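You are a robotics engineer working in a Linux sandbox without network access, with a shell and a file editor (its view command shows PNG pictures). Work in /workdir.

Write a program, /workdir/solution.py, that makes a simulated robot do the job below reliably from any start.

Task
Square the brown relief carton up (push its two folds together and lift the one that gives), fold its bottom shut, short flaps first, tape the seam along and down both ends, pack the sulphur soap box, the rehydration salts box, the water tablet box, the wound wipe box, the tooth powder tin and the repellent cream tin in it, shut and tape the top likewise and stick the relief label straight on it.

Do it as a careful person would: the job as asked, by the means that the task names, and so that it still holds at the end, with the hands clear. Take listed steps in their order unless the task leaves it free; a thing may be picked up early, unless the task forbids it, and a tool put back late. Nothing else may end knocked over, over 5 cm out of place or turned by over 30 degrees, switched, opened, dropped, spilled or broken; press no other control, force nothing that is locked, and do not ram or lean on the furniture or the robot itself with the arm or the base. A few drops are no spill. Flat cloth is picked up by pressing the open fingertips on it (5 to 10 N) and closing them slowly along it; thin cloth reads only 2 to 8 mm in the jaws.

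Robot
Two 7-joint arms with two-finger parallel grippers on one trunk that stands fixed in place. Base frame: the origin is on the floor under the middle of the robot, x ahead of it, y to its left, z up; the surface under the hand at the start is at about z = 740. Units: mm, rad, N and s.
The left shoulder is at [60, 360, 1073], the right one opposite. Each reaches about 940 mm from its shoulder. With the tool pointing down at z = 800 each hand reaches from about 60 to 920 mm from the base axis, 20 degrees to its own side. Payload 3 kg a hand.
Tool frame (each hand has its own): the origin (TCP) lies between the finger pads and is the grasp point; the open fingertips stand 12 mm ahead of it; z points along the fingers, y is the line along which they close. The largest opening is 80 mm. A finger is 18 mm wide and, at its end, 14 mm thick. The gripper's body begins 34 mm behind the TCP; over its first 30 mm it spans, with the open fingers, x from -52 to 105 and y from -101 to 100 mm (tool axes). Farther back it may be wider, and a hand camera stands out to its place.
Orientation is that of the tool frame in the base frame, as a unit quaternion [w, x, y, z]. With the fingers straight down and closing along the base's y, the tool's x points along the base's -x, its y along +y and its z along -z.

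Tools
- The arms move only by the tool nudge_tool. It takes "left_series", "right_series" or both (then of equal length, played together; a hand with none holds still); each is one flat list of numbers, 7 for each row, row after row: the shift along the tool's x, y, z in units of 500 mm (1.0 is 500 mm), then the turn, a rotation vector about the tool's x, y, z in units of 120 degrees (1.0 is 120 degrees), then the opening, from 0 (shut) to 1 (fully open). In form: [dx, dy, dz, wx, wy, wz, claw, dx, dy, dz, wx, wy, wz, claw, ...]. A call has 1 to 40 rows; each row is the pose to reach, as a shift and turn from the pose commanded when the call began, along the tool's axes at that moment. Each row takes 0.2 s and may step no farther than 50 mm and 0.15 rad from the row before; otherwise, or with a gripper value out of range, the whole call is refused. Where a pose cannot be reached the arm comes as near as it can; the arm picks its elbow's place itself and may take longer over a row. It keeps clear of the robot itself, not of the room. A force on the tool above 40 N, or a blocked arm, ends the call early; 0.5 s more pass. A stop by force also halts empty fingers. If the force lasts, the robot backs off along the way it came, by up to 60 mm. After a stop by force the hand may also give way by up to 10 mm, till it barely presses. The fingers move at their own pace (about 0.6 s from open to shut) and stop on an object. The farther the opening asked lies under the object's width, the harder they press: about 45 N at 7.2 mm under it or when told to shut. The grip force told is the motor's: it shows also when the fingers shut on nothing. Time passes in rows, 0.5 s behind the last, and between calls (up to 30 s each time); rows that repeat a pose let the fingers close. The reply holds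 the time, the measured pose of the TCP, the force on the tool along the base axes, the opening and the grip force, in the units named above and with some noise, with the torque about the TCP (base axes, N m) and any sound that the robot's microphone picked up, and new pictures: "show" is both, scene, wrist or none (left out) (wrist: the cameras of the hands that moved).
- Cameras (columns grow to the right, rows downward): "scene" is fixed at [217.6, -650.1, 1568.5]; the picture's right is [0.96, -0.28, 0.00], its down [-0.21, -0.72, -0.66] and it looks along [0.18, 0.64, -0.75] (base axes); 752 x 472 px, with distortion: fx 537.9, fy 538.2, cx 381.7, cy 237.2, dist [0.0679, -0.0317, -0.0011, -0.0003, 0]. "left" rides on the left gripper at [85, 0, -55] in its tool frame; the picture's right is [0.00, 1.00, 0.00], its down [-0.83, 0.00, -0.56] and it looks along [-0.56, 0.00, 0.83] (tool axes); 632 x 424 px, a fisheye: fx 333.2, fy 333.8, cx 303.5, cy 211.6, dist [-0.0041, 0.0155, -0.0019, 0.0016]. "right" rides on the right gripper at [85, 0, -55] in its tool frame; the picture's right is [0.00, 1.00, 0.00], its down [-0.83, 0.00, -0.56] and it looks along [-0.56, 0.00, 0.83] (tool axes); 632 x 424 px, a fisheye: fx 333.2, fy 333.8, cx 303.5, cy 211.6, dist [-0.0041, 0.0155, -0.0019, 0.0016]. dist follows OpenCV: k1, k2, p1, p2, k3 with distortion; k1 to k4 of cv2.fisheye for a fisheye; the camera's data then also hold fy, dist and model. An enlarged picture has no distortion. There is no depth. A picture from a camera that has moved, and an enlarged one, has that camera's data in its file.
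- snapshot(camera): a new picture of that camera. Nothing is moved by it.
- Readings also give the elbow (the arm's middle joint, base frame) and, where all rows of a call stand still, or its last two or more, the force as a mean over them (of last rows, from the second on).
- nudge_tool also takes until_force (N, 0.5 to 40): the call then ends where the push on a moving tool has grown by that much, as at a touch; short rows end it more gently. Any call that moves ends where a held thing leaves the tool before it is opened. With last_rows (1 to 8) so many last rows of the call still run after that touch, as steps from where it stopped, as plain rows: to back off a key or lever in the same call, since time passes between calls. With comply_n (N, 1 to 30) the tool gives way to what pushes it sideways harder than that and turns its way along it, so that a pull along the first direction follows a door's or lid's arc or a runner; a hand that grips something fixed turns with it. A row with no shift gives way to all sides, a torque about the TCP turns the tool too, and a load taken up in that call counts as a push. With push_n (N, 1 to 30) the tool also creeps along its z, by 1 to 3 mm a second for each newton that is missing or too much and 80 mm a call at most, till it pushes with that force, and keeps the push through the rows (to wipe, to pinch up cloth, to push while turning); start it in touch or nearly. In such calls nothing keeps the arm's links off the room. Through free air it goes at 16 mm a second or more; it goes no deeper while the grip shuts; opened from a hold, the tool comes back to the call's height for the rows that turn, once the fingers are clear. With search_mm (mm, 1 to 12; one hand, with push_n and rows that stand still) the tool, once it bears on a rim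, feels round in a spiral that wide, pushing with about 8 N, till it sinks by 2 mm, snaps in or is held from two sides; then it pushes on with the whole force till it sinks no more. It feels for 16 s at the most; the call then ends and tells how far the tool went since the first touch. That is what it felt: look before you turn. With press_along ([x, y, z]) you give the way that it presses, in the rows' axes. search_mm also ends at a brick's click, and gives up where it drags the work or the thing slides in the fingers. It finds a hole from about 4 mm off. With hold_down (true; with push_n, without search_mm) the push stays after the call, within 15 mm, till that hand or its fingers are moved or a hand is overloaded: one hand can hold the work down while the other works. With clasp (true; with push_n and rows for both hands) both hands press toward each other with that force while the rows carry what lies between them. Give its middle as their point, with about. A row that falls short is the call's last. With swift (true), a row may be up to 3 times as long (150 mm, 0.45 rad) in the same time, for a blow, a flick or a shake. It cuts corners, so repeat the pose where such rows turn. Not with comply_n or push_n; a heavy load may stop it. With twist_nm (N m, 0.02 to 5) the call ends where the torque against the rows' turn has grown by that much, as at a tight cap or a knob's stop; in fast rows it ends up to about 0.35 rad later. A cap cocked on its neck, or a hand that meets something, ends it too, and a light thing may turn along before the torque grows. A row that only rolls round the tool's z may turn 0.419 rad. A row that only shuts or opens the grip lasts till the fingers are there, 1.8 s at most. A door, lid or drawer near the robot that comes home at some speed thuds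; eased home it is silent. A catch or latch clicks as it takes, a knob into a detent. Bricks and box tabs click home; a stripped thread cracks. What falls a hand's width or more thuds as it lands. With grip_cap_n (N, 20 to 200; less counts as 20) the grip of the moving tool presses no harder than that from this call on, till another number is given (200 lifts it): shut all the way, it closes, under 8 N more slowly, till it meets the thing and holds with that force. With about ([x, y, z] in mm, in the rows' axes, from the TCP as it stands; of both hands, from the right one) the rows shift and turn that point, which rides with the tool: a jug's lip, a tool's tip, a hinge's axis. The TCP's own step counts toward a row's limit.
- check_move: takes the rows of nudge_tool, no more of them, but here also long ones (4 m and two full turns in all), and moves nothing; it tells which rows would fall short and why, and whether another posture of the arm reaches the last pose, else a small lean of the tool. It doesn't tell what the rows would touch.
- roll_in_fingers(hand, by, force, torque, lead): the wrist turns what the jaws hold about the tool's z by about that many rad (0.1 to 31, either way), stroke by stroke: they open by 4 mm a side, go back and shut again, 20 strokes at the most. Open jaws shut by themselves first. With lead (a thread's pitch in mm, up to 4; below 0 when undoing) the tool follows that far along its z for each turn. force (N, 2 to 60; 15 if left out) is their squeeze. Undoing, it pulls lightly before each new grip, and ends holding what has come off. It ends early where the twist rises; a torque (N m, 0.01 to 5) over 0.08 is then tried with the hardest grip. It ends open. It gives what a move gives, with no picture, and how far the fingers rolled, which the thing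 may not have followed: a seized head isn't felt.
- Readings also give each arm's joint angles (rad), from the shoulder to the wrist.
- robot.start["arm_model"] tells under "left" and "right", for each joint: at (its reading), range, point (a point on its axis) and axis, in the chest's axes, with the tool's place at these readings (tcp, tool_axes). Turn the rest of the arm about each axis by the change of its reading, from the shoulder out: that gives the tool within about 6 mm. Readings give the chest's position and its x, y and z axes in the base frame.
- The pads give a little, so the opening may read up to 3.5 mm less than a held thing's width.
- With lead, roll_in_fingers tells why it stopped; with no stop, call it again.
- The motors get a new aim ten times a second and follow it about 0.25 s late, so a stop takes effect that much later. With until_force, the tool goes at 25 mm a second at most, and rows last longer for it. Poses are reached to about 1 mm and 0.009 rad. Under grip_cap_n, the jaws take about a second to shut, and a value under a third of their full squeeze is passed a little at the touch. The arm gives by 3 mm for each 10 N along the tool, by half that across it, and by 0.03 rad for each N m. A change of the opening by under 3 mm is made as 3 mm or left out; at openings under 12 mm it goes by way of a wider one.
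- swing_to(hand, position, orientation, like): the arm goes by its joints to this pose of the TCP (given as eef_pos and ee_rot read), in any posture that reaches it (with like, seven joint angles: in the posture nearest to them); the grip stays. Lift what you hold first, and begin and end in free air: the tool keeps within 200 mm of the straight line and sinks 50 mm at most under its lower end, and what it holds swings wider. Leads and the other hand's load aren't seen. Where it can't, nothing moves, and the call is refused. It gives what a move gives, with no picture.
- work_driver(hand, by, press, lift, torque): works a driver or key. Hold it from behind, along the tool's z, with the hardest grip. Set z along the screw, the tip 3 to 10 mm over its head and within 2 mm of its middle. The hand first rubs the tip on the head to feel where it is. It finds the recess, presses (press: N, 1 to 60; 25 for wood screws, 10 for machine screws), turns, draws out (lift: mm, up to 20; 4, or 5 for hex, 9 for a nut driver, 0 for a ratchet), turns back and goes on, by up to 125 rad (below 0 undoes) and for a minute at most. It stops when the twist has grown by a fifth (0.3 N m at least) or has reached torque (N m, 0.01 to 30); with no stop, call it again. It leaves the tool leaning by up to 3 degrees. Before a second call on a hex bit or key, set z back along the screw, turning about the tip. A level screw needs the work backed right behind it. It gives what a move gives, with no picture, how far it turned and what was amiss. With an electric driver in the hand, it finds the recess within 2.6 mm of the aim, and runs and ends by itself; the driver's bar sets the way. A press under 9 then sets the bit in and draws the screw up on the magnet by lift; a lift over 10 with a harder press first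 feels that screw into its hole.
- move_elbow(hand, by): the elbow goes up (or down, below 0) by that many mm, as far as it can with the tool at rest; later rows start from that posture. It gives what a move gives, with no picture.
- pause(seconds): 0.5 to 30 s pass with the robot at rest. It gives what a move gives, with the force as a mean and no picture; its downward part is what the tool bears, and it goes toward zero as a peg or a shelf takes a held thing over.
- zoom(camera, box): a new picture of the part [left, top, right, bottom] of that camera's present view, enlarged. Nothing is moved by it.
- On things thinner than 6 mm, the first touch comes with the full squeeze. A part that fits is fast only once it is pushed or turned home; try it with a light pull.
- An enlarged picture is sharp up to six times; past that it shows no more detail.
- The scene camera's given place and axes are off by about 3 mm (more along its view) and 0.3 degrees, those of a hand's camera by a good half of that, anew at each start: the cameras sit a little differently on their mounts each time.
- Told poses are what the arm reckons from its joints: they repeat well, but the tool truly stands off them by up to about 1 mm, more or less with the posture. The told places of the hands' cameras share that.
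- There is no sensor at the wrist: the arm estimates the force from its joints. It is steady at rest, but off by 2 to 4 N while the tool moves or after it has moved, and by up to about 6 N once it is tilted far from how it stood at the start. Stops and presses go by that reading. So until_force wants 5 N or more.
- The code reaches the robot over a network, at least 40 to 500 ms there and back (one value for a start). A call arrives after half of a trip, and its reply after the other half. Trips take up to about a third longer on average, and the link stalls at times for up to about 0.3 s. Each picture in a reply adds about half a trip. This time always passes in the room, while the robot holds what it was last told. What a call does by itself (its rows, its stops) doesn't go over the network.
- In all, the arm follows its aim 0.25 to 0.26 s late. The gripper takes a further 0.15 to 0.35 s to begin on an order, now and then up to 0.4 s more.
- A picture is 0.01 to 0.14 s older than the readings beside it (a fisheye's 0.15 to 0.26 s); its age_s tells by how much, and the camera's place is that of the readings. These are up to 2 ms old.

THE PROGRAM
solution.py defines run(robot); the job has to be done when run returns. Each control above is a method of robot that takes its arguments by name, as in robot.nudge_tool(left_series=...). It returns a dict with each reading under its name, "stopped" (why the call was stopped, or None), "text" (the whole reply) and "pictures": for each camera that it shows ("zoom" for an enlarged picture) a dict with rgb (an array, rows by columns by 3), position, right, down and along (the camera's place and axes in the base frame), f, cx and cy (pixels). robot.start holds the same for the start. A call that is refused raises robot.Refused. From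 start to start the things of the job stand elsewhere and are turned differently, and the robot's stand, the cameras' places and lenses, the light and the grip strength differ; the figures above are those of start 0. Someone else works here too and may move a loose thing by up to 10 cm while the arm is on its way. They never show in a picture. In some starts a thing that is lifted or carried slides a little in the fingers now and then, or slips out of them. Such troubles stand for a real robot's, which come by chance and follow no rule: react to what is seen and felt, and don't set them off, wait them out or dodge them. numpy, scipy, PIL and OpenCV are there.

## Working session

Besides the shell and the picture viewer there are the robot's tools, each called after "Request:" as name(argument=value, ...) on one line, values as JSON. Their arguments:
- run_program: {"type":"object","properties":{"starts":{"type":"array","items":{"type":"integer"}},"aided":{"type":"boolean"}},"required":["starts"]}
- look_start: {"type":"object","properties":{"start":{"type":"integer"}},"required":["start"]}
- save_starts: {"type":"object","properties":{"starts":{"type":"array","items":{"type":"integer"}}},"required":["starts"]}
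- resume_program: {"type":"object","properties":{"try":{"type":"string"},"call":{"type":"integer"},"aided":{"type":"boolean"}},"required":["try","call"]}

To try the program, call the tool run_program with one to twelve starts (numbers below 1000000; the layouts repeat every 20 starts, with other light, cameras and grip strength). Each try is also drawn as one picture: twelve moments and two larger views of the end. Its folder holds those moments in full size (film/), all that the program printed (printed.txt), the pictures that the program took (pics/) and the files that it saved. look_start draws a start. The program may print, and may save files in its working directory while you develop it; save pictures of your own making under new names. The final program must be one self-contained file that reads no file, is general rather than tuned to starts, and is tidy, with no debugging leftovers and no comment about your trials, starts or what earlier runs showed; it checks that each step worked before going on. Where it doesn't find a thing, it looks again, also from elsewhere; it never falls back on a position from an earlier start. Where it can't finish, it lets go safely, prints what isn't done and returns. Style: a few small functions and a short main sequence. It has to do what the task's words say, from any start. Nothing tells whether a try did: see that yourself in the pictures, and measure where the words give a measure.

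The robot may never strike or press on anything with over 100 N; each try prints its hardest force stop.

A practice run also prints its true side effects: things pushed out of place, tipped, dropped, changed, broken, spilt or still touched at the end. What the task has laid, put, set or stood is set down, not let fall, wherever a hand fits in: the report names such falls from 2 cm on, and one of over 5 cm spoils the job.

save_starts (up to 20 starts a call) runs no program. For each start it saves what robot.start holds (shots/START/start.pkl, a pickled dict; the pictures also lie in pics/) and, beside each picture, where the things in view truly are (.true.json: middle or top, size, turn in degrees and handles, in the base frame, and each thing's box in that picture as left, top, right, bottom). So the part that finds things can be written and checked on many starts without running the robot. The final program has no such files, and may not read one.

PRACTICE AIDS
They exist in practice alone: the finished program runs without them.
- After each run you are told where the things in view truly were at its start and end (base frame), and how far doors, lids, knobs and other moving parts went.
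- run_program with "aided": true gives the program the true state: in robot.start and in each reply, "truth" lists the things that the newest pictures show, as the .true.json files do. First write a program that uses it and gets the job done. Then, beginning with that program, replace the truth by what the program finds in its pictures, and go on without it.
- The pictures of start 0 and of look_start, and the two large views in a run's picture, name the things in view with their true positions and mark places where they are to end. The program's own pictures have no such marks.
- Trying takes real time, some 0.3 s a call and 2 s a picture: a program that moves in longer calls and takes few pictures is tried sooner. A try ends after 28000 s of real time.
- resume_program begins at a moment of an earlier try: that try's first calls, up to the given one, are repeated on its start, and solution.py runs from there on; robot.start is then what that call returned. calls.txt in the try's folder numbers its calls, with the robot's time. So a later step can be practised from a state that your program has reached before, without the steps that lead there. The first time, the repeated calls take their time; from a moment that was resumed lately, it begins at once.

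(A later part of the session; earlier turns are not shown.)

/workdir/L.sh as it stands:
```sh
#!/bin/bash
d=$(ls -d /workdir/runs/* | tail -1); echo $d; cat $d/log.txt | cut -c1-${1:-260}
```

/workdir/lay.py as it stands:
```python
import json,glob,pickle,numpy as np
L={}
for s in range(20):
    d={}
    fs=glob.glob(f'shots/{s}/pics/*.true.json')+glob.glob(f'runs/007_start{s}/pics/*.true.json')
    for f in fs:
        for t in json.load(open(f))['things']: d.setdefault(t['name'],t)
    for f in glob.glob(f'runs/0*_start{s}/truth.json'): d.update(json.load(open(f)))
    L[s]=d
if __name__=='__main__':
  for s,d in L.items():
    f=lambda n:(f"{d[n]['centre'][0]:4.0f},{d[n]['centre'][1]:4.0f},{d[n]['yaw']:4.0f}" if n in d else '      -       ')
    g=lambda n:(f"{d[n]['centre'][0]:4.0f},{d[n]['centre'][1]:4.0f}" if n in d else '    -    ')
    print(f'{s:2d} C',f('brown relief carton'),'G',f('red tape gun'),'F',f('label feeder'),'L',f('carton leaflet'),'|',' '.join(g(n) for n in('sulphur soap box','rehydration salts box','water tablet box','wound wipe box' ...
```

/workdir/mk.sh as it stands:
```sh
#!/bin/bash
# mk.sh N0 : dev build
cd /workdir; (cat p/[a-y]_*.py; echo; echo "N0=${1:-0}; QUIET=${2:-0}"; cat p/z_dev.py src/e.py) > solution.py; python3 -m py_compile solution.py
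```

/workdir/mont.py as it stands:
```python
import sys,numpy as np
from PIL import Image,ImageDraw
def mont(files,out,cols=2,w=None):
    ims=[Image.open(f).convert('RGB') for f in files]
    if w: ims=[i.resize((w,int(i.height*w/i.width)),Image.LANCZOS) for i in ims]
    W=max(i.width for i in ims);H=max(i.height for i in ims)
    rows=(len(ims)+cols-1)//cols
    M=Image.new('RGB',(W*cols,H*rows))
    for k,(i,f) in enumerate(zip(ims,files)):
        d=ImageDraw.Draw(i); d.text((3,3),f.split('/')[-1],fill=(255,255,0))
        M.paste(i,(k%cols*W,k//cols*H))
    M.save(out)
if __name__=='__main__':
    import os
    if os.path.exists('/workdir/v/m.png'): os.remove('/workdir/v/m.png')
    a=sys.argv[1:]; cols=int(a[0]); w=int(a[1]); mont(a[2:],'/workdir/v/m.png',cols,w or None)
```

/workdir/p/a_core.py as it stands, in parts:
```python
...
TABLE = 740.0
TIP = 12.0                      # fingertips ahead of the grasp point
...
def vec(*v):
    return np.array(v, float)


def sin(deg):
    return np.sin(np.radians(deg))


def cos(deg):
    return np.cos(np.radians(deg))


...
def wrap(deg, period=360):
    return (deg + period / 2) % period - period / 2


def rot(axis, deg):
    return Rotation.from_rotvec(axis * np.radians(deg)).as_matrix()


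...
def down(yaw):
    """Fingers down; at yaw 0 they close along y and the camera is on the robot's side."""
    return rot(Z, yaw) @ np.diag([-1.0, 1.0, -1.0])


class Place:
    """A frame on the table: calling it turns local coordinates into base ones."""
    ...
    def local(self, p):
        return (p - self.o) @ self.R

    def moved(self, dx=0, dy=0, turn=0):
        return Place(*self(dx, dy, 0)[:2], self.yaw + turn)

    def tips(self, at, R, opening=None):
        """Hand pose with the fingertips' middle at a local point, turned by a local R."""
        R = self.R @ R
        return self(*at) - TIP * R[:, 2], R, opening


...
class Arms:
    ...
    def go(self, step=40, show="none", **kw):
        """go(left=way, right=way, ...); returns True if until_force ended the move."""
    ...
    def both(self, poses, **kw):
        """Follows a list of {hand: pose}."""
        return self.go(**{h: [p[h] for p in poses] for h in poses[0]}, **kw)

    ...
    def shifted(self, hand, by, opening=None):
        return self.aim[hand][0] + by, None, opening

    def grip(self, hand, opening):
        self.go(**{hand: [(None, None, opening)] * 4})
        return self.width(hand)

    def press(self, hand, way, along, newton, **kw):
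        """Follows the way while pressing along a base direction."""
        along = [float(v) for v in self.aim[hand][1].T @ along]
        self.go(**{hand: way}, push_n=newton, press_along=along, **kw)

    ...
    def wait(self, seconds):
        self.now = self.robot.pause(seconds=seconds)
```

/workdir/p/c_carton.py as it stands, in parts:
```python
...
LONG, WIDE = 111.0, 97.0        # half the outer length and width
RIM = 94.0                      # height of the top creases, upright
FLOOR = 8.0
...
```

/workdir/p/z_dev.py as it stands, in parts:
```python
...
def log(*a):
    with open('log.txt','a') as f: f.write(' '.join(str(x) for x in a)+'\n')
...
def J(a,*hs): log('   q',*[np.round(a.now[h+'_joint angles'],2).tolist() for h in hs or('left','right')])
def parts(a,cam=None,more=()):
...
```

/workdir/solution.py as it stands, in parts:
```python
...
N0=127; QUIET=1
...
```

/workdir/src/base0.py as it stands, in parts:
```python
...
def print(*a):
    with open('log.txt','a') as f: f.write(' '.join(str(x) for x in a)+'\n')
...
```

```bash
cd /workdir; ls runs/002_start3/pics runs/003_start3/pics runs/004_start3/pics runs/005_start3/pics runs/006_start4/pics | grep -v json | tr '\n' ' '; cat runs/046_start8/printed.txt | tail -20; ls runs/046_start8; cat runs/046_start8/log.txt | cut -c1-200 | tail -30
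```

```text
runs/002_start3/pics: 000_left.png 000_right.png 000_scene.png 001_left.png 001_right.png 001_scene.png 002_zoom.png 003_zoom.png 004_zoom.png 005_zoom.png 006_right.png 007_right.png  runs/003_start3/pics: 000_left.png 000_right.png 000_scene.png 002_right.png 003_zoom.png 004_right.png 006_zoom.png 008_right.png 009_zoom.png 013_right.png 015_zoom.png 016_left.png 016_right.png 017_zoom.png 020_left.png 021_zoom.png 022_right.png 022_scene.png 023_left.png 024_zoom.png  runs/004_start3/pics: 000_left.png 000_right.png 000_scene.png 004_left.png 004_right.png 004_scene.png 006_scene.png 007_scene.png 008_right.png 008_scene.png 009_right.png 009_scene.png  runs/005_start3/pics: 000_left.png 000_right.png 000_scene.png 004_left.png 004_right.png 004_scene.png 006_scene.png 007_scene.png 008_right.png 008_scene.png 009_right.png 009_scene.png  runs/006_start4/pics: 000_left.png 000_right.png 000_scene.png 005_scene.png 006_scene.png 007_scene.png 008_scene.png 009_scene.png 010_scene.png 011_scene.png 012_scene.png 013_scene.png 014_scene.png 015_scene.png 016_scene.png 017_scene.png calls.txt
film
film.png
log.txt
pics
printed.txt
solution.py
sulphur soap box 47.7 True tip [-0.1  0.2  7. ]
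   T C[427,-203,787] y28 t90 | I[472,-288,748] | ftf -60 | ktf -59 | kw 88 | ltf -0 | rbf 90 | rtf -0 | rw 92 | sulphur soap box [488,-229,761] y-152 t0 
water tablet box 38.8 True tip [0.2 0.4 9.8]
   T C[426,-201,787] y28 t90 | I[471,-287,748] | ftf -60 | ktf -59 | kw 88 | lbf 90 | ltf -0 | lw 92 | rtf -0 | water tablet box [409,-270,759] y28 t0 
TROUBLE stopped in row 3 (left hand): the force on the tool passed its limit at 40 N (the readings are from after the stop); the commanded pose is now the measured one
```

```bash
cd /workdir; python3 mont.py 2 700 runs/002_start3/pics/002_zoom.png runs/002_start3/pics/003_zoom.png runs/002_start3/pics/004_zoom.png runs/002_start3/pics/005_zoom.png
```

```text
(no output)
```

View /workdir/v/m.png

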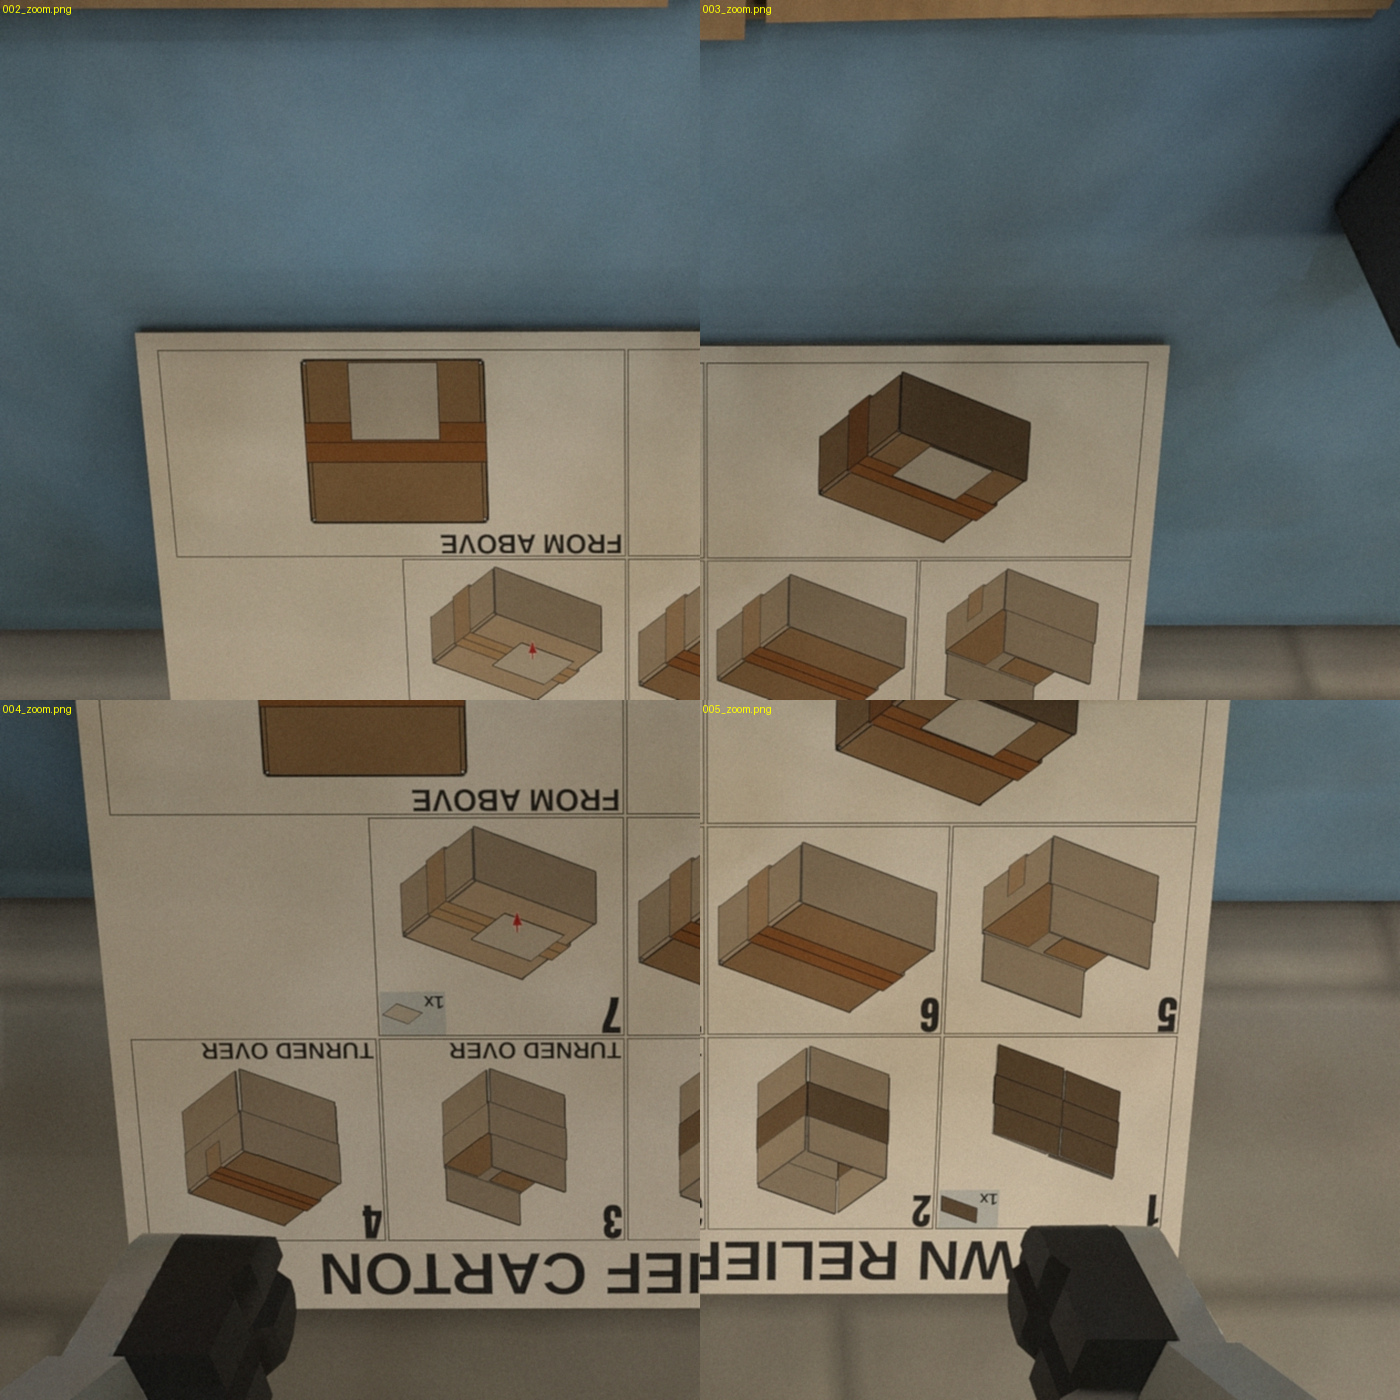

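```bash
cd /workdir; python3 lay.py; ls runs/034_start10 runs/034_start10/pics; sed -n '/^def main/,$p' runs/034_start10/solution.py
```

```text
 0 C  465, -46, -77 G  439,-458,   0 F  568, 159,-101 L       -        |  277, 136  439, 288  438, 141  310, 265  489, 393  588, 337
 1 C  435,-172, -69 G       -        F  481,  63, -82 L       -        |  281, 138  449, 249  356, 186  327,  39  361, 314  643, 242
 2 C  474,-235, -77 G       -        F  683, -25, -92 L       -        |  457, 142  481,  11  581, 120  442, -72  666,  91  728, 169
 3 C  403, -85, -90 G  427,-501,   2 F  544, 116, -90 L  757,-180, -90 |  290, 134  424, 316  286, 251  397, 193  543, 265  629, 251
 4 C  419,-103, -78 G  579,-460, -22 F       -        L       -        |  507, 180  381, 215  541, 299  458,  77  673, 247  759, 245
 5 C  608, -55,-125 G  616,-495,  -2 F  710, 172, -87 L       -        |  442, 136  575, 217  455, 317  585, 325  568, 133  714, 349
 6 C  471,-220, -70 G       -        F  666,   1,-103 L       -        |  389,  59  509,  73  388, 179  517, -34  718, 177  639, 122
 7 C  403, -85, -90 G  427,-501,   2 F  544, 116, -90 L  757,-180, -90 |  428, 329  383, 220  270, 140  401,  85  337, 305  646, 223
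 8 C  403,-235, -90 G       -        F  544, -34, -90 L  757,-330, -90 |  279, -74  400,  62  271, 114  604, 161  418, 173  504, 170
 9 C  503,-135, -90 G  527,-551,   2 F  644,  66, -90 L  857,-230, -90 |  462, 265  531, 170  424, 130  452,  12  566, 250  664, 230
10 C  463,-234, -61 G       -        F  613,  16, -82 L       -        |  334, -41  566, 240  351, 184  458, 172  400,  43  672, 155
11 C  376,-173, -92 G  427,-551,   2 F  544,  66, -90 L  757,-230, -90 |  291,  48  373, 207  249, 248  373,  17  618, 247  496, 250
12 C  436,-162,-105 G       -        F  536,  60, -88 L  772,-321,-101 |  505, 200  337, 177  254, 208  309,  56  648, 189  421, 210
13 C  499,-118, -80 G  537,-512, -16 F  656, 103, -81 L       -        |  387,  60  722, 307  386, 143  536,  74  534, 289  521, 176
14 C  543, -70, -82 G  604,-487,  30 F  661, 179, -75 L       -        |  427, 424  501, 317  416, 283  517, 197  652, 412  611, 332
15 C  530,-264, -79 G       -        F       -        L       -        |  396,-105  766, 114  514, 139  490, -62  489, 224  605, 232
16 C  644, -76, -95 G  577,-501,   2 F  694, 116, -90 L       -        |  534,  99  445, 315  413, 216  596, 334  714, 231  731, 310
17 C  387,-175, -90 G  427,-601,   2 F  544,  16, -90 L  757,-280, -90 |  297, 211  501, 220  307,  50  411, 142  292, 140  548, 134
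18 C  528,-201, -65 G       -        F       -        L       -        |  488, 115  755, 233  507, 254  603,  31  610, 198  790, 125
19 C  601,-200,-100 G  613,-582,  12 F       -        L       -        |  514,  -3  614, -23  674, 210  609,  98  481,  86  803, 138
runs/034_start10:
calls.txt
film
film.png
log.txt
pics
printed.txt
solution.py
truth.json

runs/034_start10/pics:
000_left.json
000_left.png
000_right.json
000_right.png
000_scene.json
000_scene.png
002_left.json
002_left.png
002_right.json
002_right.png
002_scene.json
002_scene.png
def main(b):
    tr={t['name']:t for t in b.r.start['truth']}
    b.move(left=([480,250,1100],DOWN),right=([480,-300,1100],DOWN))
    b.move(left=look([500,200,740],-Z,480,Y),right=look([500,-380,740],-Z,480,Y),show='both')
    tr.update({t['name']:t for t in b.last['truth']})
    json.dump(tr,open('truth.json','w'))
    for h in('left','right'): print(b.last[h+'_joint angles'])
```

```bash
cd /workdir; cat > t_grasp.py <<'E'
exec(open('p/a_core.py').read())
from lay import L
import itertools
GOODS={'sulphur soap box':(78,48,28),'rehydration salts box':(72,48,32),'water tablet box':(70,42,24),'wound wipe box':(66,50,30),'tooth powder tin':(46,46,34),'repellent cream tin':(50,50,28)}
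def gap(pl,size,P):
    q=pl.local(P); return np.max([abs(q[:,0])-size[0]/2,abs(q[:,1])-size[1]/2,q[:,2]-size[2]],axis=0).min()
def hand(pose):
    p,R,o=pose
    pts=[(x,s*(o/2+t),z) for x in(-9,9) for s in(-1,1) for z,t in((12,0),(12,14),(-10,18),(-34,26))]
    pts+=[(x,y,-34) for x in(-31,31) for y in np.linspace(-101,101,9)]+[(x,y,-34) for x in(65,105) for y in(-22,22)]+[(-52,y,-44) for y in(-30,30)]
    return p+np.array(pts)@R.T
for s,d in L.items():
    if 'label feeder' not in d: continue
    f=d['label feeder']; F=Place(*f['centre'][:2],f['yaw']+90)
    obs={'F':(F,(120,118,75)),'L':(F.moved(-28),(110,91,76))}
    for n,sz in GOODS.items(): obs[n]=(Place(*d[n]['centre'][:2],d[n]['yaw']),sz)
    out=[]
    for n,(l,w,h) in GOODS.items():
        it=obs[n][0]; best={}
        for turn in range(0,360,30 if l==w else 90):
            wd=w if (turn%180==0 or l==w) else l
            if wd>72: continue
            for tilt,off,m in itertools.product((0,8,-8,15,-15),(0,) if l==w or wd==l else(0,12,-12),(20,12)):
                pose=it.moved(turn=turn).tips((off,0,h-14),rot(X,tilt)@down(0),min(80,wd+m))
                P=hand(pose); P=np.vstack([P,P+Z*30,P+Z*55])
                g=min(gap(*o,P) for k,o in obs.items() if k!=n)
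                key=(wd==w,tilt==0)
                best[key]=max(best.get(key,-99),g)
        a=best[True,True]; b=best[True,False]
        if a<8: out.append(f"{n[:5]} flat {a:.0f} tilt {b:.0f} long {best.get((False,True),-99):.0f}/{best.get((False,False),-99):.0f}")
    print(s,' | '.join(out))
E
python3 t_grasp.py
```

```text
0 rehyd flat -1 tilt 13 long 28/23 | water flat -7 tilt -0 long -15/-2
1 water flat 7 tilt 9 long -7/0
2 water flat 5 tilt 10 long 5/9 | tooth flat 4 tilt 8 long -99/-99
3 wound flat -7 tilt 10 long 11/14
5 
6 wound flat -5 tilt 6 long 1/10
7 wound flat -14 tilt 4 long 0/4
8 rehyd flat -3 tilt 12 long 16/19
9 rehyd flat -1 tilt 6 long 11/10
10 
11 wound flat -13 tilt 6 long 34/32
12 sulph flat -15 tilt 9 long -99/-99
13 water flat 7 tilt 13 long 28/25 | wound flat -13 tilt -1 long -13/-2
14 wound flat 6 tilt 8 long -13/4
16 tooth flat 3 tilt 8 long -99/-99
17 sulph flat 2 tilt 6 long -99/-99 | repel flat 7 tilt 7 long -99/-99
```

```bash
cd /workdir; cat > p/e_pack.py <<'E'


# ---------------------------------------------------------------- packing

# size; then row, column and height of its place in the carton, and the hand's lean there
GOODS = {"sulphur soap box": ((78, 48, 28), 1, 1, 0, 15),
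         "water tablet box": ((70, 42, 24), -1, 1, 0, 16),
         "rehydration salts box": ((72, 48, 32), -1, -1, 0, 8),
         "wound wipe box": ((66, 50, 30), 1, -1, 0, 10),
         "tooth powder tin": ((46, 46, 34), -1, 1, 24, 3),
         "repellent cream tin": ((50, 50, 28), 1, 1, 28, 3)}
DEPTH = 14.0                    # how far the fingertips reach down a thing's sides


def hand_points(pose):
    """Points on the underside of the hand and of its way down."""
    p, R, opening = pose
    fingers = [(x, s * (opening / 2 + t), z) for x in (-9, 9) for s in (-1, 1)
               for z, t in ((12, 0), (12, 14), (-10, 18), (-34, 26))]
    body = [(x, y, -34) for x in (-31, 31) for y in np.linspace(-101, 101, 9)]
    camera = [(x, y, z) for x, z in ((65, -34), (105, -34), (-52, -44)) for y in (-25, 25)]
    return p + np.array(fingers + body + camera) @ R.T


def room(points, blocks):
    """Least distance of the points from blocks (place, size) that stand on the table."""
    return min(((abs(place.local(points)) - vec(*size) * [.5, .5, 1]).max(1)).min() for place, size in blocks)


def best_pose(place, turns, height, opening, blocks):
    """The roomiest way to bring the left fingertips down over a place."""
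    def worth(pose):
        yaw = np.degrees(np.arctan2(-pose[1][1, 0], -pose[1][0, 0]))
        return min(room(hand_points(pose), blocks), 20) - abs(wrap(yaw + 80)) / 40 - 99 * (55 < yaw < 115)
    pose = max((place.tips((0, 0, height), down(t), opening) for t in turns), key=worth)
    return pose, room(hand_points(pose), blocks)


def best_grasp(place, size, blocks):
    turns = range(0, 360, 15 if size[0] == size[1] else 180)
    return best_pose(place, turns, size[2] - DEPTH, size[1] + 22, blocks)
E
cat > src/e.py <<'E'
AT={'sulphur soap box':(279,-74,87),'rehydration salts box':(400,62,-102),'water tablet box':(295,39,138),'wound wipe box':(604,161,-171),'tooth powder tin':(418,173,0),'repellent cream tin':(504,170,0)}
def lifted(pose,dz): return pose[0]+dz*Z,pose[1],pose[2]
def yawof(R): return np.degrees(np.arctan2(-R[1,0],-R[0,0]))
def travel(a,pose,**kw):
    p,R,o=a.aim['left']; y0,y1=[wrap(yawof(r)+100)-100 for r in(R,pose[1])]
    top=TABLE+275
    w=[(vec(*p[:2],top),R,None)]+[(vec(*(p+(pose[0]-p)*t)[:2],top),down(y0+(y1-y0)*t),pose[2]) for t in(.34,.67)]+[(vec(*pose[0][:2],top),*pose[1:]),pose]
    a.go(left=w,**kw)
def main(a):
    box=Place(471,-288,28); F=Place(544,-34,0)
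    at={n:Place(*v) for n,v in AT.items()}
    for n,(size,r,s,z0,tilt) in GOODS.items():
        l,w,h=size
        if n[:4] in('sulp','wate') and N0>140: at.pop(n); continue
        it=at.pop(n)
        fixed=[(F,(120,118,76)),(F.moved(-28),(110,91,76)),(box,(226,360,190))]
        blocks=fixed+[(p,GOODS[k][0]) for k,p in at.items()]
        for k in range(4):
            pose,g=best_grasp(it,size,blocks)
            travel(a,lifted(pose,90),show='wrist')
            t=a.robot.truth[n]; it=Place(*t['centre'][:2],t['yaw'])
            pose,g=best_grasp(it,size,blocks); log(n,t['centre'],t['yaw'],'room',round(g))
            if g<8:
                tos=[it.moved(d*cos(q),d*sin(q)) for d in(40,70) for q in range(0,360,30)]
                body=lambda p:np.array([p(x*l/2,y*w/2,5) for x in(-1,0,1) for y in(-1,0,1)])
                to=max(tos,key=lambda p:min(best_grasp(p,size,blocks)[1],20)+min(room(body(p),blocks),20)-np.linalg.norm(p.o-it.o)/20)
                pose,g=best_pose(it,range(0,360,15),h+2,6,blocks); log('drag',(to.o-it.o).round(),round(g))
                travel(a,lifted(pose,20)); a.go(left=lifted(pose,3),step=8)
                a.press('left',[(None,None,None)]*6,-Z,5); a.press('left',a.shifted('left',to.o-it.o),-Z,5,step=8)
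                a.go(left=a.shifted('left',Z*60)); it=to; continue
            a.go(left=[lifted(pose,90),lifted(pose,DEPTH+12)])
            a.go(left=pose,step=5,until_force=10); wd=a.grip('left',0)
            if wd>20: break
        R=rot(X,s*tilt)@down(0 if r>0 else -180)
        p=vec(r*45,s*45,FLOOR+z0+h-DEPTH+w/2*sin(tilt))-(h-DEPTH)*vec(0,s*sin(tilt),0)
        travel(a,box.tips(p+[0,0,30],R,0))
        st=a.go(left=box.tips(p-[0,0,4],R),step=3,until_force=6)
        log(n,wd,st,'tip',(box.local(a.pose('left')[0]+TIP*a.pose('left')[1][:,2])-p).round(1))
        a.go(left=[(None,None,w+10)]*4); 
        a.go(left=box.tips(p+[0,0,230],R),show='wrist'); parts(a,more=[n])
    a.go(left=box.tips((0,250,300),down(-90),50)); J(a)
E
grep -n "" runs/046_start8/calls.txt | sed -n '140,160p' | cut -c1-120; ./mk.sh 127 1
```

```text
140:140 649.6 s nudge_tool
141:141 652.8 s nudge_tool
142:142 654.4 s nudge_tool
143:143 656.5 s nudge_tool
144:144 658.4 s nudge_tool
145:145 666.1 s nudge_tool
146:146 668.7 s nudge_tool
147:147 670.7 s nudge_tool
148:148 672.6 s nudge_tool
149:149 676.4 s nudge_tool
150:150 677.8 s nudge_tool
151:151 679.0 s nudge_tool
152:152 681.3 s nudge_tool
153:153 684.2 s nudge_tool
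154:154 685.8 s nudge_tool
155:155 687.0 s nudge_tool
156:156 689.5 s nudge_tool
157:157 692.5 s nudge_tool
158:158 694.1 s nudge_tool
159:159 694.4 s snapshot
```

Request:
resume_program(try="043_start8", call=127, aided=true)

```text
start 8: the program ran to its end; ended at 802 s after 68 calls; force stops 0; side effects: none; picture: runs/047_start8/film.png
truly, at the start (base frame, mm): brown relief carton middle [403.0, -235.0, 742.0], turned -90.0 degrees; sulphur soap box middle [279.0, -74.0, 754.0], turned 87.0 degrees; brown relief carton inside top [363.0, -235.0, 838.0], turned -90.0 degrees; rehydration salts box middle [400.0, 62.0, 756.0], turned -102.0 degrees; water tablet box middle [271.0, 114.0, 752.0], turned 140.0 degrees; wound wipe box middle [604.0, 161.0, 755.0], turned -171.0 degrees; tooth powder tin middle [418.0, 173.0, 757.0], turned -168.0 degrees; repellent cream tin middle [504.0, 170.0, 754.0], turned 111.0 degrees; relief label middle [516.0, -34.0, 815.0], turned -90.0 degrees; carton leaflet middle [757.0, -330.0, 873.0], turned -90.0 degrees; label feeder middle [544.0, -34.0, 777.0], turned -90.0 degrees; brown relief carton back top flap middle [497.0, -425.0, 752.0], turned to 0.0 degrees (shut 90.0, open 0.0); brown relief carton left top flap middle [493.0, -220.0, 749.0], turned to 0.0 degrees (shut 90.0, open 0.0); brown relief carton right top flap middle [493.0, -440.0, 745.0], turned to -0.0 degrees (shut 90.0, open 0.0); brown relief carton front top flap middle [497.0, -235.0, 742.0], turned to 0.0 degrees (shut 90.0, open 0.0); brown relief carton back wall middle [403.0, -425.0, 752.0], turned to 178.0 degrees (shut 90.0, open 0.0)
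truly, at the end (base frame, mm): brown relief carton middle [424.0, -199.0, 787.0], turned 29.0 degrees; sulphur soap box middle [487.0, -224.0, 761.0], turned -151.0 degrees; brown relief carton inside top [471.0, -284.0, 748.0], turned 29.0 degrees; rehydration salts box middle [454.0, -347.0, 763.0], turned -152.0 degrees; water tablet box middle [410.0, -267.0, 759.0], turned 29.0 degrees; wound wipe box middle [531.0, -305.0, 762.0], turned -152.0 degrees; tooth powder tin middle [406.0, -269.0, 788.0], turned 73.0 degrees; repellent cream tin middle [489.0, -224.0, 789.0], turned -137.0 degrees; relief label middle [516.0, -34.0, 815.0], turned -90.0 degrees; brown relief carton front top flap middle [404.0, -163.0, 857.0], turned to -59.6 degrees (shut 90.0, open 0.0); brown relief carton back top flap middle [533.0, -407.0, 858.0], turned to -58.7 degrees (shut 90.0, open 0.0); red tape gun middle [429.0, -653.0, 769.0], turned 2.0 degrees; brown relief carton right top flap middle [567.0, -231.0, 877.0], turned to -0.0 degrees (shut 90.0, open 0.0); brown relief carton left top flap middle [371.0, -339.0, 877.0], turned to -0.0 degrees (shut 90.0, open 0.0); label feeder middle [544.0, -34.0, 777.0], turned -90.0 degrees; brown relief carton back wall middle [513.0, -371.0, 788.0], turned to 88.4 degrees (shut 90.0, open 0.0)
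truly, parts that move: brown relief carton back top flap turns from 90 (shut) to 0 (open) degrees: 0 at the start, -73.6 to 0 on the way, -58.7 at the end; brown relief carton left top flap turns from 90 (shut) to 0 (open) degrees: 0 at the start, 0 to 0 on the way, -0 at the end; brown relief carton right top flap turns from 90 (shut) to 0 (open) degrees: -0 at the start, -0 to -0 on the way, -0 at the end; brown relief carton front top flap turns from 90 (shut) to 0 (open) degrees: 0 at the start, -78.8 to 0 on the way, -59.6 at the end; brown relief carton back wall turns from 90 (shut) to 0 (open) degrees: 178 at the start, 88.4 to 178 on the way, 88.4 at the end; brown relief carton front bottom flap turns from 90 (shut) to 0 (open) degrees: 90.1 at the start, 90 to 90.1 on the way, 90 at the end; brown relief carton right wall turns from 90 (shut) to 0 (open) degrees: 91.6 at the start, 91.6 to 91.6 on the way, 91.6 at the end; brown relief carton left wall turns from 90 (shut) to 0 (open) degrees: 91.6 at the start, 91.6 to 91.6 on the way, 91.6 at the end
```

```bash
cd /workdir; ./L.sh
```

```text
/workdir/runs/047_start8
sulphur soap box [279.0, -74.0, 754.0] 87.0 room 20
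sulphur soap box 47.7 True tip [-0.1  0.8  7.3]
   T C[426,-202,787] y29 t90 | I[472,-287,748] | ftf -60 | ktf -59 | kw 88 | ltf -0 | rbf 90 | rtf -0 | rw 92 | sulphur soap box [489,-227,761] y-151 t0 
water tablet box [271.0, 114.0, 752.0] 140.0 room 35
water tablet box [295.0, 39.0, 752.0] 138.0 room 24
water tablet box 38.8 True tip [-0.2  0.7  9.3]
   T C[426,-202,787] y28 t90 | I[472,-287,748] | ftf -60 | ktf -59 | kw 88 | lbf 90 | ltf -0 | lw 92 | rtf -0 | water tablet box [411,-269,759] y28 t0 
rehydration salts box [400.0, 62.0, 756.0] -102.0 room -8
drag [-30.  27.   0.] 21
rehydration salts box [390.0, 72.0, 756.0] -102.0 room 2
drag [-30.  27.   0.] 20
rehydration salts box [377.0, 86.0, 756.0] -100.0 room 13
rehydration salts box 46.2 True tip [-0.8 -2.2 13.5]
   T C[426,-202,787] y28 t90 | I[472,-287,748] | ftf -59 | ktf -59 | kw 88 | lbf 90 | ltf -0 | lw 92 | rehydration salts box [454,-350,763] y-152 t0  | rtf -0
wound wipe box [604.0, 161.0, 755.0] -171.0 room 31
wound wipe box 46.8 True tip [ 0.8 -1.1 13.9]
   T C[426,-202,787] y28 t90 | I[472,-288,748] | ftf -59 | ktf -59 | kw 88 | ltf -0 | rbf 90 | rtf -0 | rw 92 | wound wipe box [531,-308,762] y-153 t0 
tooth powder tin [418.0, 173.0, 757.0] -168.0 room 25
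tooth powder tin 45.0 True tip [-0.7 -0.2  4.9]
   T C[426,-202,787] y28 t90 | I[472,-288,748] | ftf -60 | ktf -59 | kw 88 | ltf -0 | lw 92 | rtf -0 | tooth powder tin [407,-271,788] y73 t0 
repellent cream tin [504.0, 170.0, 754.0] 111.0 room 91
repellent cream tin 48.7 True tip [ 0.5  1.8 -1.1]
   T C[424,-199,787] y29 t90 | I[471,-284,748] | ftf -60 | ktf -59 | kw 88 | ltf -0 | repellent cream tin [489,-224,789] y-137 t0  | rtf -0 | rw 92
   q [1.09, -0.08, -0.12, 2.22, -0.01, 0.98, -0.11] [-0.1, -0.27, -0.43, 2.39, -0.13, 1.0, -0.45]
```

```bash
cd /workdir; cp src/e.py src/e5.py; tail -2 runs/047_start8/calls.txt; cat >> p/c_carton.py <<'E'


def on_flap(box, side, crease, phi, reach=58, lean=25, out=0, flip=False):
    """Both fingertips on the outside of a flap that is folded in by phi; side 0 is the left wall."""
    R = rot(X, -lean)
    at = vec(0, (LONG if side % 180 else WIDE) + out - reach * sin(phi) + 3 * cos(phi),
             crease + reach * cos(phi) + 5 * sin(phi)) + np.clip(90 - phi - lean, -9, 9) * R[:, 1]
    return box.moved(turn=side).tips(at, R @ down(90 if flip else -90), 50)
E
cat > src/e.py <<'E'
def lifted(pose,dz): return pose[0]+dz*Z,pose[1],pose[2]
def main(a):
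    box=Place(471,-284,29)
    a.go(right=box.tips((0,-100,300),down(0),50))
    for side,flip in((-90,True),(90,False)):
        f=lambda phi,**k:on_flap(box,side,90,phi,65,0,flip=flip,**k)
        a.go(right=[lifted(f(0,out=15),80),f(0,out=15)])
        a.go(right=[f(p) for p in range(0,101,10)],show='scene'); parts(a)
        a.wait(15)
        a.go(right=[f(70),f(45),lifted(f(45),90)],show='scene'); parts(a)
    R=rot(X,10)@down(90)
    a.go(right=[box.tips((0,-45,200),R,80),box.tips((0,-45,150),R)])
    a.go(right=box.tips((0,-45,90),R),step=8,show='scene'); parts(a); J(a)
    def fold(h,side):
        f=lambda phi,r,**k:on_flap(box,side,RIM,phi,r,**k)
        a.go(**{h:[lifted(f(-65,85,out=20),100),f(-65,85,out=20),f(-65,85)]})
        a.go(**{h:[f(p,np.interp(p,[-65,0],[85,60])) for p in range(-60,1,10)]},show='scene'); parts(a)
        a.go(**{h:[f(p,60) for p in range(10,41,10)]},show='scene'); parts(a)
        a.go(**{h:[f(p,60) for p in(50,60,70,80,88,92)]},show='scene'); parts(a)
    fold('left',0)
    a.go(right=[box.tips((0,-55,130),R),box.tips((0,-70,220),R)],show='scene'); parts(a)
    fold('right',180)
    a.wait(30)
    W=lambda *k,**kw:{h:on_flap(box,s,RIM,*k,**kw) for h,s in(('left',0),('right',180))}
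    a.both([W(70),W(45),W(30,80),W(0,170,10,40)],show='scene'); parts(a); J(a)
    a.wait(10); parts(a,'scene')
E
./mk.sh 195
```

```text
194 798.0 s nudge_tool
195 801.6 s nudge_tool
```

Request:
resume_program(try="047_start8", call=195, aided=true)

```text
start 8: the program ran to its end; ended at 809 s after 4 calls; force stops 1, the hardest at 46 N; side effects: relief carton right top is still touched; picture: runs/048_start8/film.png
truly, at the start (base frame, mm): brown relief carton middle [403.0, -235.0, 742.0], turned -90.0 degrees; sulphur soap box middle [279.0, -74.0, 754.0], turned 87.0 degrees; brown relief carton inside top [363.0, -235.0, 838.0], turned -90.0 degrees; rehydration salts box middle [400.0, 62.0, 756.0], turned -102.0 degrees; water tablet box middle [271.0, 114.0, 752.0], turned 140.0 degrees; wound wipe box middle [604.0, 161.0, 755.0], turned -171.0 degrees; tooth powder tin middle [418.0, 173.0, 757.0], turned -168.0 degrees; repellent cream tin middle [504.0, 170.0, 754.0], turned 111.0 degrees; relief label middle [516.0, -34.0, 815.0], turned -90.0 degrees; carton leaflet middle [757.0, -330.0, 873.0], turned -90.0 degrees; label feeder middle [544.0, -34.0, 777.0], turned -90.0 degrees; brown relief carton back top flap middle [497.0, -425.0, 752.0], turned to 0.0 degrees (shut 90.0, open 0.0); brown relief carton left top flap middle [493.0, -220.0, 749.0], turned to 0.0 degrees (shut 90.0, open 0.0); brown relief carton right top flap middle [493.0, -440.0, 745.0], turned to -0.0 degrees (shut 90.0, open 0.0); brown relief carton front top flap middle [497.0, -235.0, 742.0], turned to 0.0 degrees (shut 90.0, open 0.0); brown relief carton back wall middle [403.0, -425.0, 752.0], turned to 178.0 degrees (shut 90.0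, open 0.0)
truly, at the end (base frame, mm): brown relief carton middle [380.0, -222.0, 787.0], turned 30.0 degrees; sulphur soap box middle [443.0, -245.0, 761.0], turned -149.0 degrees; brown relief carton inside top [429.0, -306.0, 748.0], turned 30.0 degrees; rehydration salts box middle [413.0, -369.0, 763.0], turned -150.0 degrees; water tablet box middle [368.0, -290.0, 759.0], turned 30.0 degrees; wound wipe box middle [489.0, -325.0, 762.0], turned -151.0 degrees; tooth powder tin middle [364.0, -292.0, 788.0], turned 75.0 degrees; repellent cream tin middle [445.0, -244.0, 789.0], turned -138.0 degrees; relief label middle [516.0, -34.0, 815.0], turned -90.0 degrees; brown relief carton right top flap middle [521.0, -252.0, 877.0], turned to 3.2 degrees (shut 90.0, open 0.0); brown relief carton right wall middle [523.0, -251.0, 787.0], turned to 91.6 degrees (shut 90.0, open 0.0); brown relief carton right bottom flap middle [481.0, -274.0, 745.0], turned to 89.8 degrees (shut 90.0, open 0.0); brown relief carton back top flap middle [494.0, -427.0, 858.0], turned to -58.6 degrees (shut 90.0, open 0.0); brown relief carton back wall middle [473.0, -392.0, 787.0], turned to 88.4 degrees (shut 90.0, open 0.0); brown relief carton front top flap middle [359.0, -186.0, 858.0], turned to -59.4 degrees (shut 90.0, open 0.0); brown relief carton front bottom flap middle [404.0, -264.0, 742.0], turned to 90.0 degrees (shut 90.0, open 0.0)
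truly, parts that move: brown relief carton back top flap turns from 90 (shut) to 0 (open) degrees: 0 at the start, -73.6 to 0 on the way, -58.6 at the end; brown relief carton left top flap turns from 90 (shut) to 0 (open) degrees: 0 at the start, 0 to 0 on the way, -0 at the end; brown relief carton right top flap turns from 90 (shut) to 0 (open) degrees: -0 at the start, -0 to 3.2 on the way, 3.2 at the end; brown relief carton front top flap turns from 90 (shut) to 0 (open) degrees: 0 at the start, -77.7 to 0 on the way, -59.4 at the end; brown relief carton back wall turns from 90 (shut) to 0 (open) degrees: 178 at the start, 88.4 to 178 on the way, 88.4 at the end; brown relief carton front bottom flap turns from 90 (shut) to 0 (open) degrees: 90.1 at the start, 90 to 90.1 on the way, 90 at the end; brown relief carton right wall turns from 90 (shut) to 0 (open) degrees: 91.6 at the start, 91.6 to 91.6 on the way, 91.6 at the end; brown relief carton left wall turns from 90 (shut) to 0 (open) degrees: 91.6 at the start, 91.6 to 91.6 on the way, 91.6 at the end
```

```bash
cd /workdir; ./L.sh
```

```text
/workdir/runs/048_start8
196[804] r[519,-371,1052] F[1,0,0] 
197[806] r[591,-217,907] F[0,0,0] 
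198[808] r[533,-251,891] F[2,0,2] in row 10 (right hand): the force on the tool passed its limit at 46 N (the readings are from after th
TROUBLE stopped in row 10 (right hand): the force on the tool passed its limit at 46 N (the readings are from after the stop); the commanded pose is now the measured one
```

```bash
cd /workdir; cat > src/e.py <<'E'
def lifted(pose,dz): return pose[0]+dz*Z,pose[1],pose[2]
def main(a):
    box=Place(471,-284,29)
    S=lambda phi,r=58,**k:{'left':on_flap(box,-90,90,phi,r,5,**k),'right':on_flap(box,90,90,phi,r,15,**k)}
    up=lambda P,dz:{h:lifted(p,dz) for h,p in P.items()}
    a.both([up(S(0,out=15),120)]); J(a)
    a.both([S(0,out=15)],show='scene')
    a.both([S(p) for p in range(0,101,10)],show='scene'); parts(a); J(a)
    a.wait(15)
    a.both([S(70),S(45),up(S(45,out=30),110)],show='scene'); parts(a)
    a.go(left=box.tips((0,230,260),down(-90)))
    R=rot(X,10)@down(90)
    a.go(right=[box.tips((0,-45,230),R,80),box.tips((0,-45,150),R)])
    a.go(right=box.tips((0,-45,85),R),step=8,show='scene'); parts(a); J(a)
    a.press('right',[(None,None,None)]*10,-Z,10,hold_down=True,show='scene'); parts(a)
    def fold(h,side):
        f=lambda phi,r,**k:on_flap(box,side,RIM,phi,r,**k)
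        a.go(**{h:[lifted(f(-65,85,out=20),100),f(-65,85,out=20),f(-65,85)]})
        a.go(**{h:[f(p,np.interp(p,[-65,0],[85,60])) for p in range(-60,1,10)]},show='scene'); parts(a)
        a.go(**{h:[f(p,60) for p in range(10,41,10)]},show='scene'); parts(a)
        a.go(**{h:[f(p,60) for p in(50,60,70,80,88)]},show='scene'); parts(a)
    fold('left',0)
    a.press('left',[(None,None,None)]*8,-Z,10,hold_down=True)
    a.go(right=[box.tips((0,-55,130),R),box.tips((0,-70,220),R)],show='scene'); parts(a)
    fold('right',180)
    a.go(right=on_flap(box,180,RIM,92,60))
    a.wait(30)
    W=lambda *k,**kw:{h:on_flap(box,s,RIM,*k,**kw) for h,s in(('left',0),('right',180))}
    a.both([W(70),W(45),W(30,80),W(0,170,10,40)],show='scene'); parts(a); J(a)
    a.wait(10); parts(a,'scene')
E
./mk.sh 195
```

```text
(no output)
```

Request:
resume_program(try="047_start8", call=195, aided=true)

```text
start 8: the program ran to its end; ended at 807 s after 3 calls; force stops 0; side effects: none; picture: runs/049_start8/film.png
truly, at the start (base frame, mm): brown relief carton middle [403.0, -235.0, 742.0], turned -90.0 degrees; sulphur soap box middle [279.0, -74.0, 754.0], turned 87.0 degrees; brown relief carton inside top [363.0, -235.0, 838.0], turned -90.0 degrees; rehydration salts box middle [400.0, 62.0, 756.0], turned -102.0 degrees; water tablet box middle [271.0, 114.0, 752.0], turned 140.0 degrees; wound wipe box middle [604.0, 161.0, 755.0], turned -171.0 degrees; tooth powder tin middle [418.0, 173.0, 757.0], turned -168.0 degrees; repellent cream tin middle [504.0, 170.0, 754.0], turned 111.0 degrees; relief label middle [516.0, -34.0, 815.0], turned -90.0 degrees; carton leaflet middle [757.0, -330.0, 873.0], turned -90.0 degrees; label feeder middle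 [544.0, -34.0, 777.0], turned -90.0 degrees; brown relief carton back top flap middle [497.0, -425.0, 752.0], turned to 0.0 degrees (shut 90.0, open 0.0); brown relief carton left top flap middle [493.0, -220.0, 749.0], turned to 0.0 degrees (shut 90.0, open 0.0); brown relief carton right top flap middle [493.0, -440.0, 745.0], turned to -0.0 degrees (shut 90.0, open 0.0); brown relief carton front top flap middle [497.0, -235.0, 742.0], turned to 0.0 degrees (shut 90.0, open 0.0); brown relief carton back wall middle [403.0, -425.0, 752.0], turned to 178.0 degrees (shut 90.0, open 0.0)
truly, at the end (base frame, mm): brown relief carton middle [424.0, -199.0, 787.0], turned 29.0 degrees; sulphur soap box middle [487.0, -223.0, 761.0], turned -151.0 degrees; brown relief carton inside top [471.0, -283.0, 748.0], turned 29.0 degrees; rehydration salts box middle [454.0, -346.0, 763.0], turned -152.0 degrees; water tablet box middle [410.0, -266.0, 759.0], turned 29.0 degrees; wound wipe box middle [531.0, -304.0, 762.0], turned -152.0 degrees; tooth powder tin middle [406.0, -269.0, 788.0], turned 74.0 degrees; repellent cream tin middle [488.0, -222.0, 789.0], turned -140.0 degrees; relief label middle [516.0, -34.0, 815.0], turned -90.0 degrees; brown relief carton right top flap middle [566.0, -230.0, 877.0], turned to -0.0 degrees (shut 90.0, open 0.0); brown relief carton left top flap middle [371.0, -339.0, 877.0], turned to -0.0 degrees (shut 90.0, open 0.0); brown relief carton right wall middle [567.0, -230.0, 787.0], turned to 91.6 degrees (shut 90.0, open 0.0); brown relief carton left wall middle [371.0, -339.0, 787.0], turned to 91.6 degrees (shut 90.0, open 0.0); brown relief carton front top flap middle [404.0, -162.0, 857.0], turned to -59.6 degrees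 (shut 90.0, open 0.0); brown relief carton back top flap middle [534.0, -406.0, 858.0], turned to -58.6 degrees (shut 90.0, open 0.0); brown relief carton right bottom flap middle [524.0, -252.0, 746.0], turned to 89.8 degrees (shut 90.0, open 0.0)
truly, parts that move: brown relief carton back top flap turns from 90 (shut) to 0 (open) degrees: 0 at the start, -58.6 to 0 on the way, -58.6 at the end; brown relief carton left top flap turns from 90 (shut) to 0 (open) degrees: 0 at the start, 0 to 0 on the way, -0 at the end; brown relief carton right top flap turns from 90 (shut) to 0 (open) degrees: -0 at the start, -0 to -0 on the way, -0 at the end; brown relief carton front top flap turns from 90 (shut) to 0 (open) degrees: 0 at the start, -59.6 to 0 on the way, -59.6 at the end; brown relief carton back wall turns from 90 (shut) to 0 (open) degrees: 178 at the start, 88.4 to 178 on the way, 88.4 at the end; brown relief carton left wall turns from 90 (shut) to 0 (open) degrees: 91.6 at the start, 91.6 to 91.6 on the way, 91.6 at the end; brown relief carton right wall turns from 90 (shut) to 0 (open) degrees: 91.6 at the start, 91.6 to 91.6 on the way, 91.6 at the end; brown relief carton right bottom flap turns from 90 (shut) to 0 (open) degrees: 89.8 at the start, 89.8 to 89.8 on the way, 89.8 at the end
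```

```bash
cd /workdir; ./L.sh
```

```text
/workdir/runs/049_start8
196[806] l[593,-217,1019] F[1,0,-2] r[348,-352,1017] F[1,0,-1] 
   q [0.82, 1.05, -0.04, 0.55, 0.12, 1.56, -1.84] [0.58, -1.21, -0.76, 3.03, -0.73, 1.03, -0.0]
197[807] l[593,-217,979] F[-1,0,-3] r[347,-353,990] F[0,0,-1] 
   197 TEXT ["right hand out of reach, approached as far as the arm can: row 1 (row 1: the arm would meet the robot's body; short by 12.0 mm and 0.0 rad)"]
TROUBLE a pose was out of reach
```

```bash
cd /workdir; python3 - <<'E'
s=open('p/c_carton.py').read()
s=s.replace("out=0, flip=False):","out=0, skew=0):").replace("tips(at, R @ down(90 if flip else -90), 50)","tips(at, rot(Y, skew) @ R @ down(-90), 0 if skew else 50)")
open('p/c_carton.py','w').write(s)
s=open('src/e.py').read()
s=s.replace("S=lambda phi,r=58,**k:{'left':on_flap(box,-90,90,phi,r,5,**k),'right':on_flap(box,90,90,phi,r,15,**k)}","S=lambda phi,**k:{'left':on_flap(box,-90,90,phi,60-phi/9,8,skew=-12,**k),'right':on_flap(box,90,90,phi,60-phi/9,0,**k)}")
s=s.replace("up(S(0,out=15),120)","up(S(0,out=15),70)").replace("range(0,101,10)","[*range(0,91,10),96]").replace("up(S(45,out=30),110)","up(S(45,out=20),70)")
open('src/e.py','w').write(s)
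E
./mk.sh 195
```

```text
(no output)
```

Request:
resume_program(try="047_start8", call=195, aided=true)

```text
start 8: the program ran to its end; ended at 907 s after 24 calls; force stops 0; side effects: none; picture: runs/050_start8/film.png
truly, at the start (base frame, mm): brown relief carton middle [403.0, -235.0, 742.0], turned -90.0 degrees; sulphur soap box middle [279.0, -74.0, 754.0], turned 87.0 degrees; brown relief carton inside top [363.0, -235.0, 838.0], turned -90.0 degrees; rehydration salts box middle [400.0, 62.0, 756.0], turned -102.0 degrees; water tablet box middle [271.0, 114.0, 752.0], turned 140.0 degrees; wound wipe box middle [604.0, 161.0, 755.0], turned -171.0 degrees; tooth powder tin middle [418.0, 173.0, 757.0], turned -168.0 degrees; repellent cream tin middle [504.0, 170.0, 754.0], turned 111.0 degrees; relief label middle [516.0, -34.0, 815.0], turned -90.0 degrees; carton leaflet middle [757.0, -330.0, 873.0], turned -90.0 degrees; label feeder middle [544.0, -34.0, 777.0], turned -90.0 degrees; brown relief carton back top flap middle [497.0, -425.0, 752.0], turned to 0.0 degrees (shut 90.0, open 0.0); brown relief carton left top flap middle [493.0, -220.0, 749.0], turned to 0.0 degrees (shut 90.0, open 0.0); brown relief carton right top flap middle [493.0, -440.0, 745.0], turned to -0.0 degrees (shut 90.0, open 0.0); brown relief carton front top flap middle [497.0, -235.0, 742.0], turned to 0.0 degrees (shut 90.0, open 0.0); brown relief carton back wall middle [403.0, -425.0, 752.0], turned to 178.0 degrees (shut 90.0, open 0.0)
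truly, at the end (base frame, mm): brown relief carton middle [424.0, -202.0, 787.0], turned 30.0 degrees; sulphur soap box middle [487.0, -226.0, 761.0], turned -149.0 degrees; brown relief carton inside top [473.0, -286.0, 748.0], turned 30.0 degrees; rehydration salts box middle [458.0, -349.0, 763.0], turned -150.0 degrees; water tablet box middle [412.0, -271.0, 759.0], turned 31.0 degrees; wound wipe box middle [533.0, -305.0, 762.0], turned -151.0 degrees; tooth powder tin middle [408.0, -274.0, 788.0], turned 76.0 degrees; repellent cream tin middle [489.0, -225.0, 789.0], turned -138.0 degrees; relief label middle [516.0, -34.0, 815.0], turned -90.0 degrees; brown relief carton back top flap middle [499.0, -340.0, 864.0], turned to 49.8 degrees (shut 90.0, open 0.0); brown relief carton front top flap middle [443.0, -234.0, 864.0], turned to 49.6 degrees (shut 90.0, open 0.0); brown relief carton back wall middle [517.0, -372.0, 787.0], turned to 88.4 degrees (shut 90.0, open 0.0); brown relief carton left top flap middle [417.0, -321.0, 830.0], turned to 88.9 degrees (shut 90.0, open 0.0); brown relief carton right top flap middle [525.0, -254.0, 830.0], turned to 88.9 degrees (shut 90.0, open 0.0); brown relief carton back bottom flap middle [493.0, -330.0, 742.0], turned to 90.0 degrees (shut 90.0, open 0.0); brown relief carton left wall middle [374.0, -344.0, 787.0], turned to 91.6 degrees (shut 90.0, open 0.0)
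truly, parts that move: brown relief carton back top flap turns from 90 (shut) to 0 (open) degrees: 0 at the start, -62.9 to 90.2 on the way, 49.8 at the end; brown relief carton left top flap turns from 90 (shut) to 0 (open) degrees: 0 at the start, 0 to 104.7 on the way, 88.9 at the end; brown relief carton right top flap turns from 90 (shut) to 0 (open) degrees: -0 at the start, -0 to 105.2 on the way, 88.9 at the end; brown relief carton front top flap turns from 90 (shut) to 0 (open) degrees: 0 at the start, -59.6 to 90.6 on the way, 49.6 at the end; brown relief carton back wall turns from 90 (shut) to 0 (open) degrees: 178 at the start, 88.4 to 178 on the way, 88.4 at the end; brown relief carton right wall turns from 90 (shut) to 0 (open) degrees: 91.6 at the start, 91.6 to 91.6 on the way, 91.6 at the end; brown relief carton left wall turns from 90 (shut) to 0 (open) degrees: 91.6 at the start, 91.6 to 91.6 on the way, 91.6 at the end; brown relief carton left bottom flap turns from 90 (shut) to 0 (open) degrees: 89.8 at the start, 89.8 to 89.8 on the way, 89.8 at the end
```

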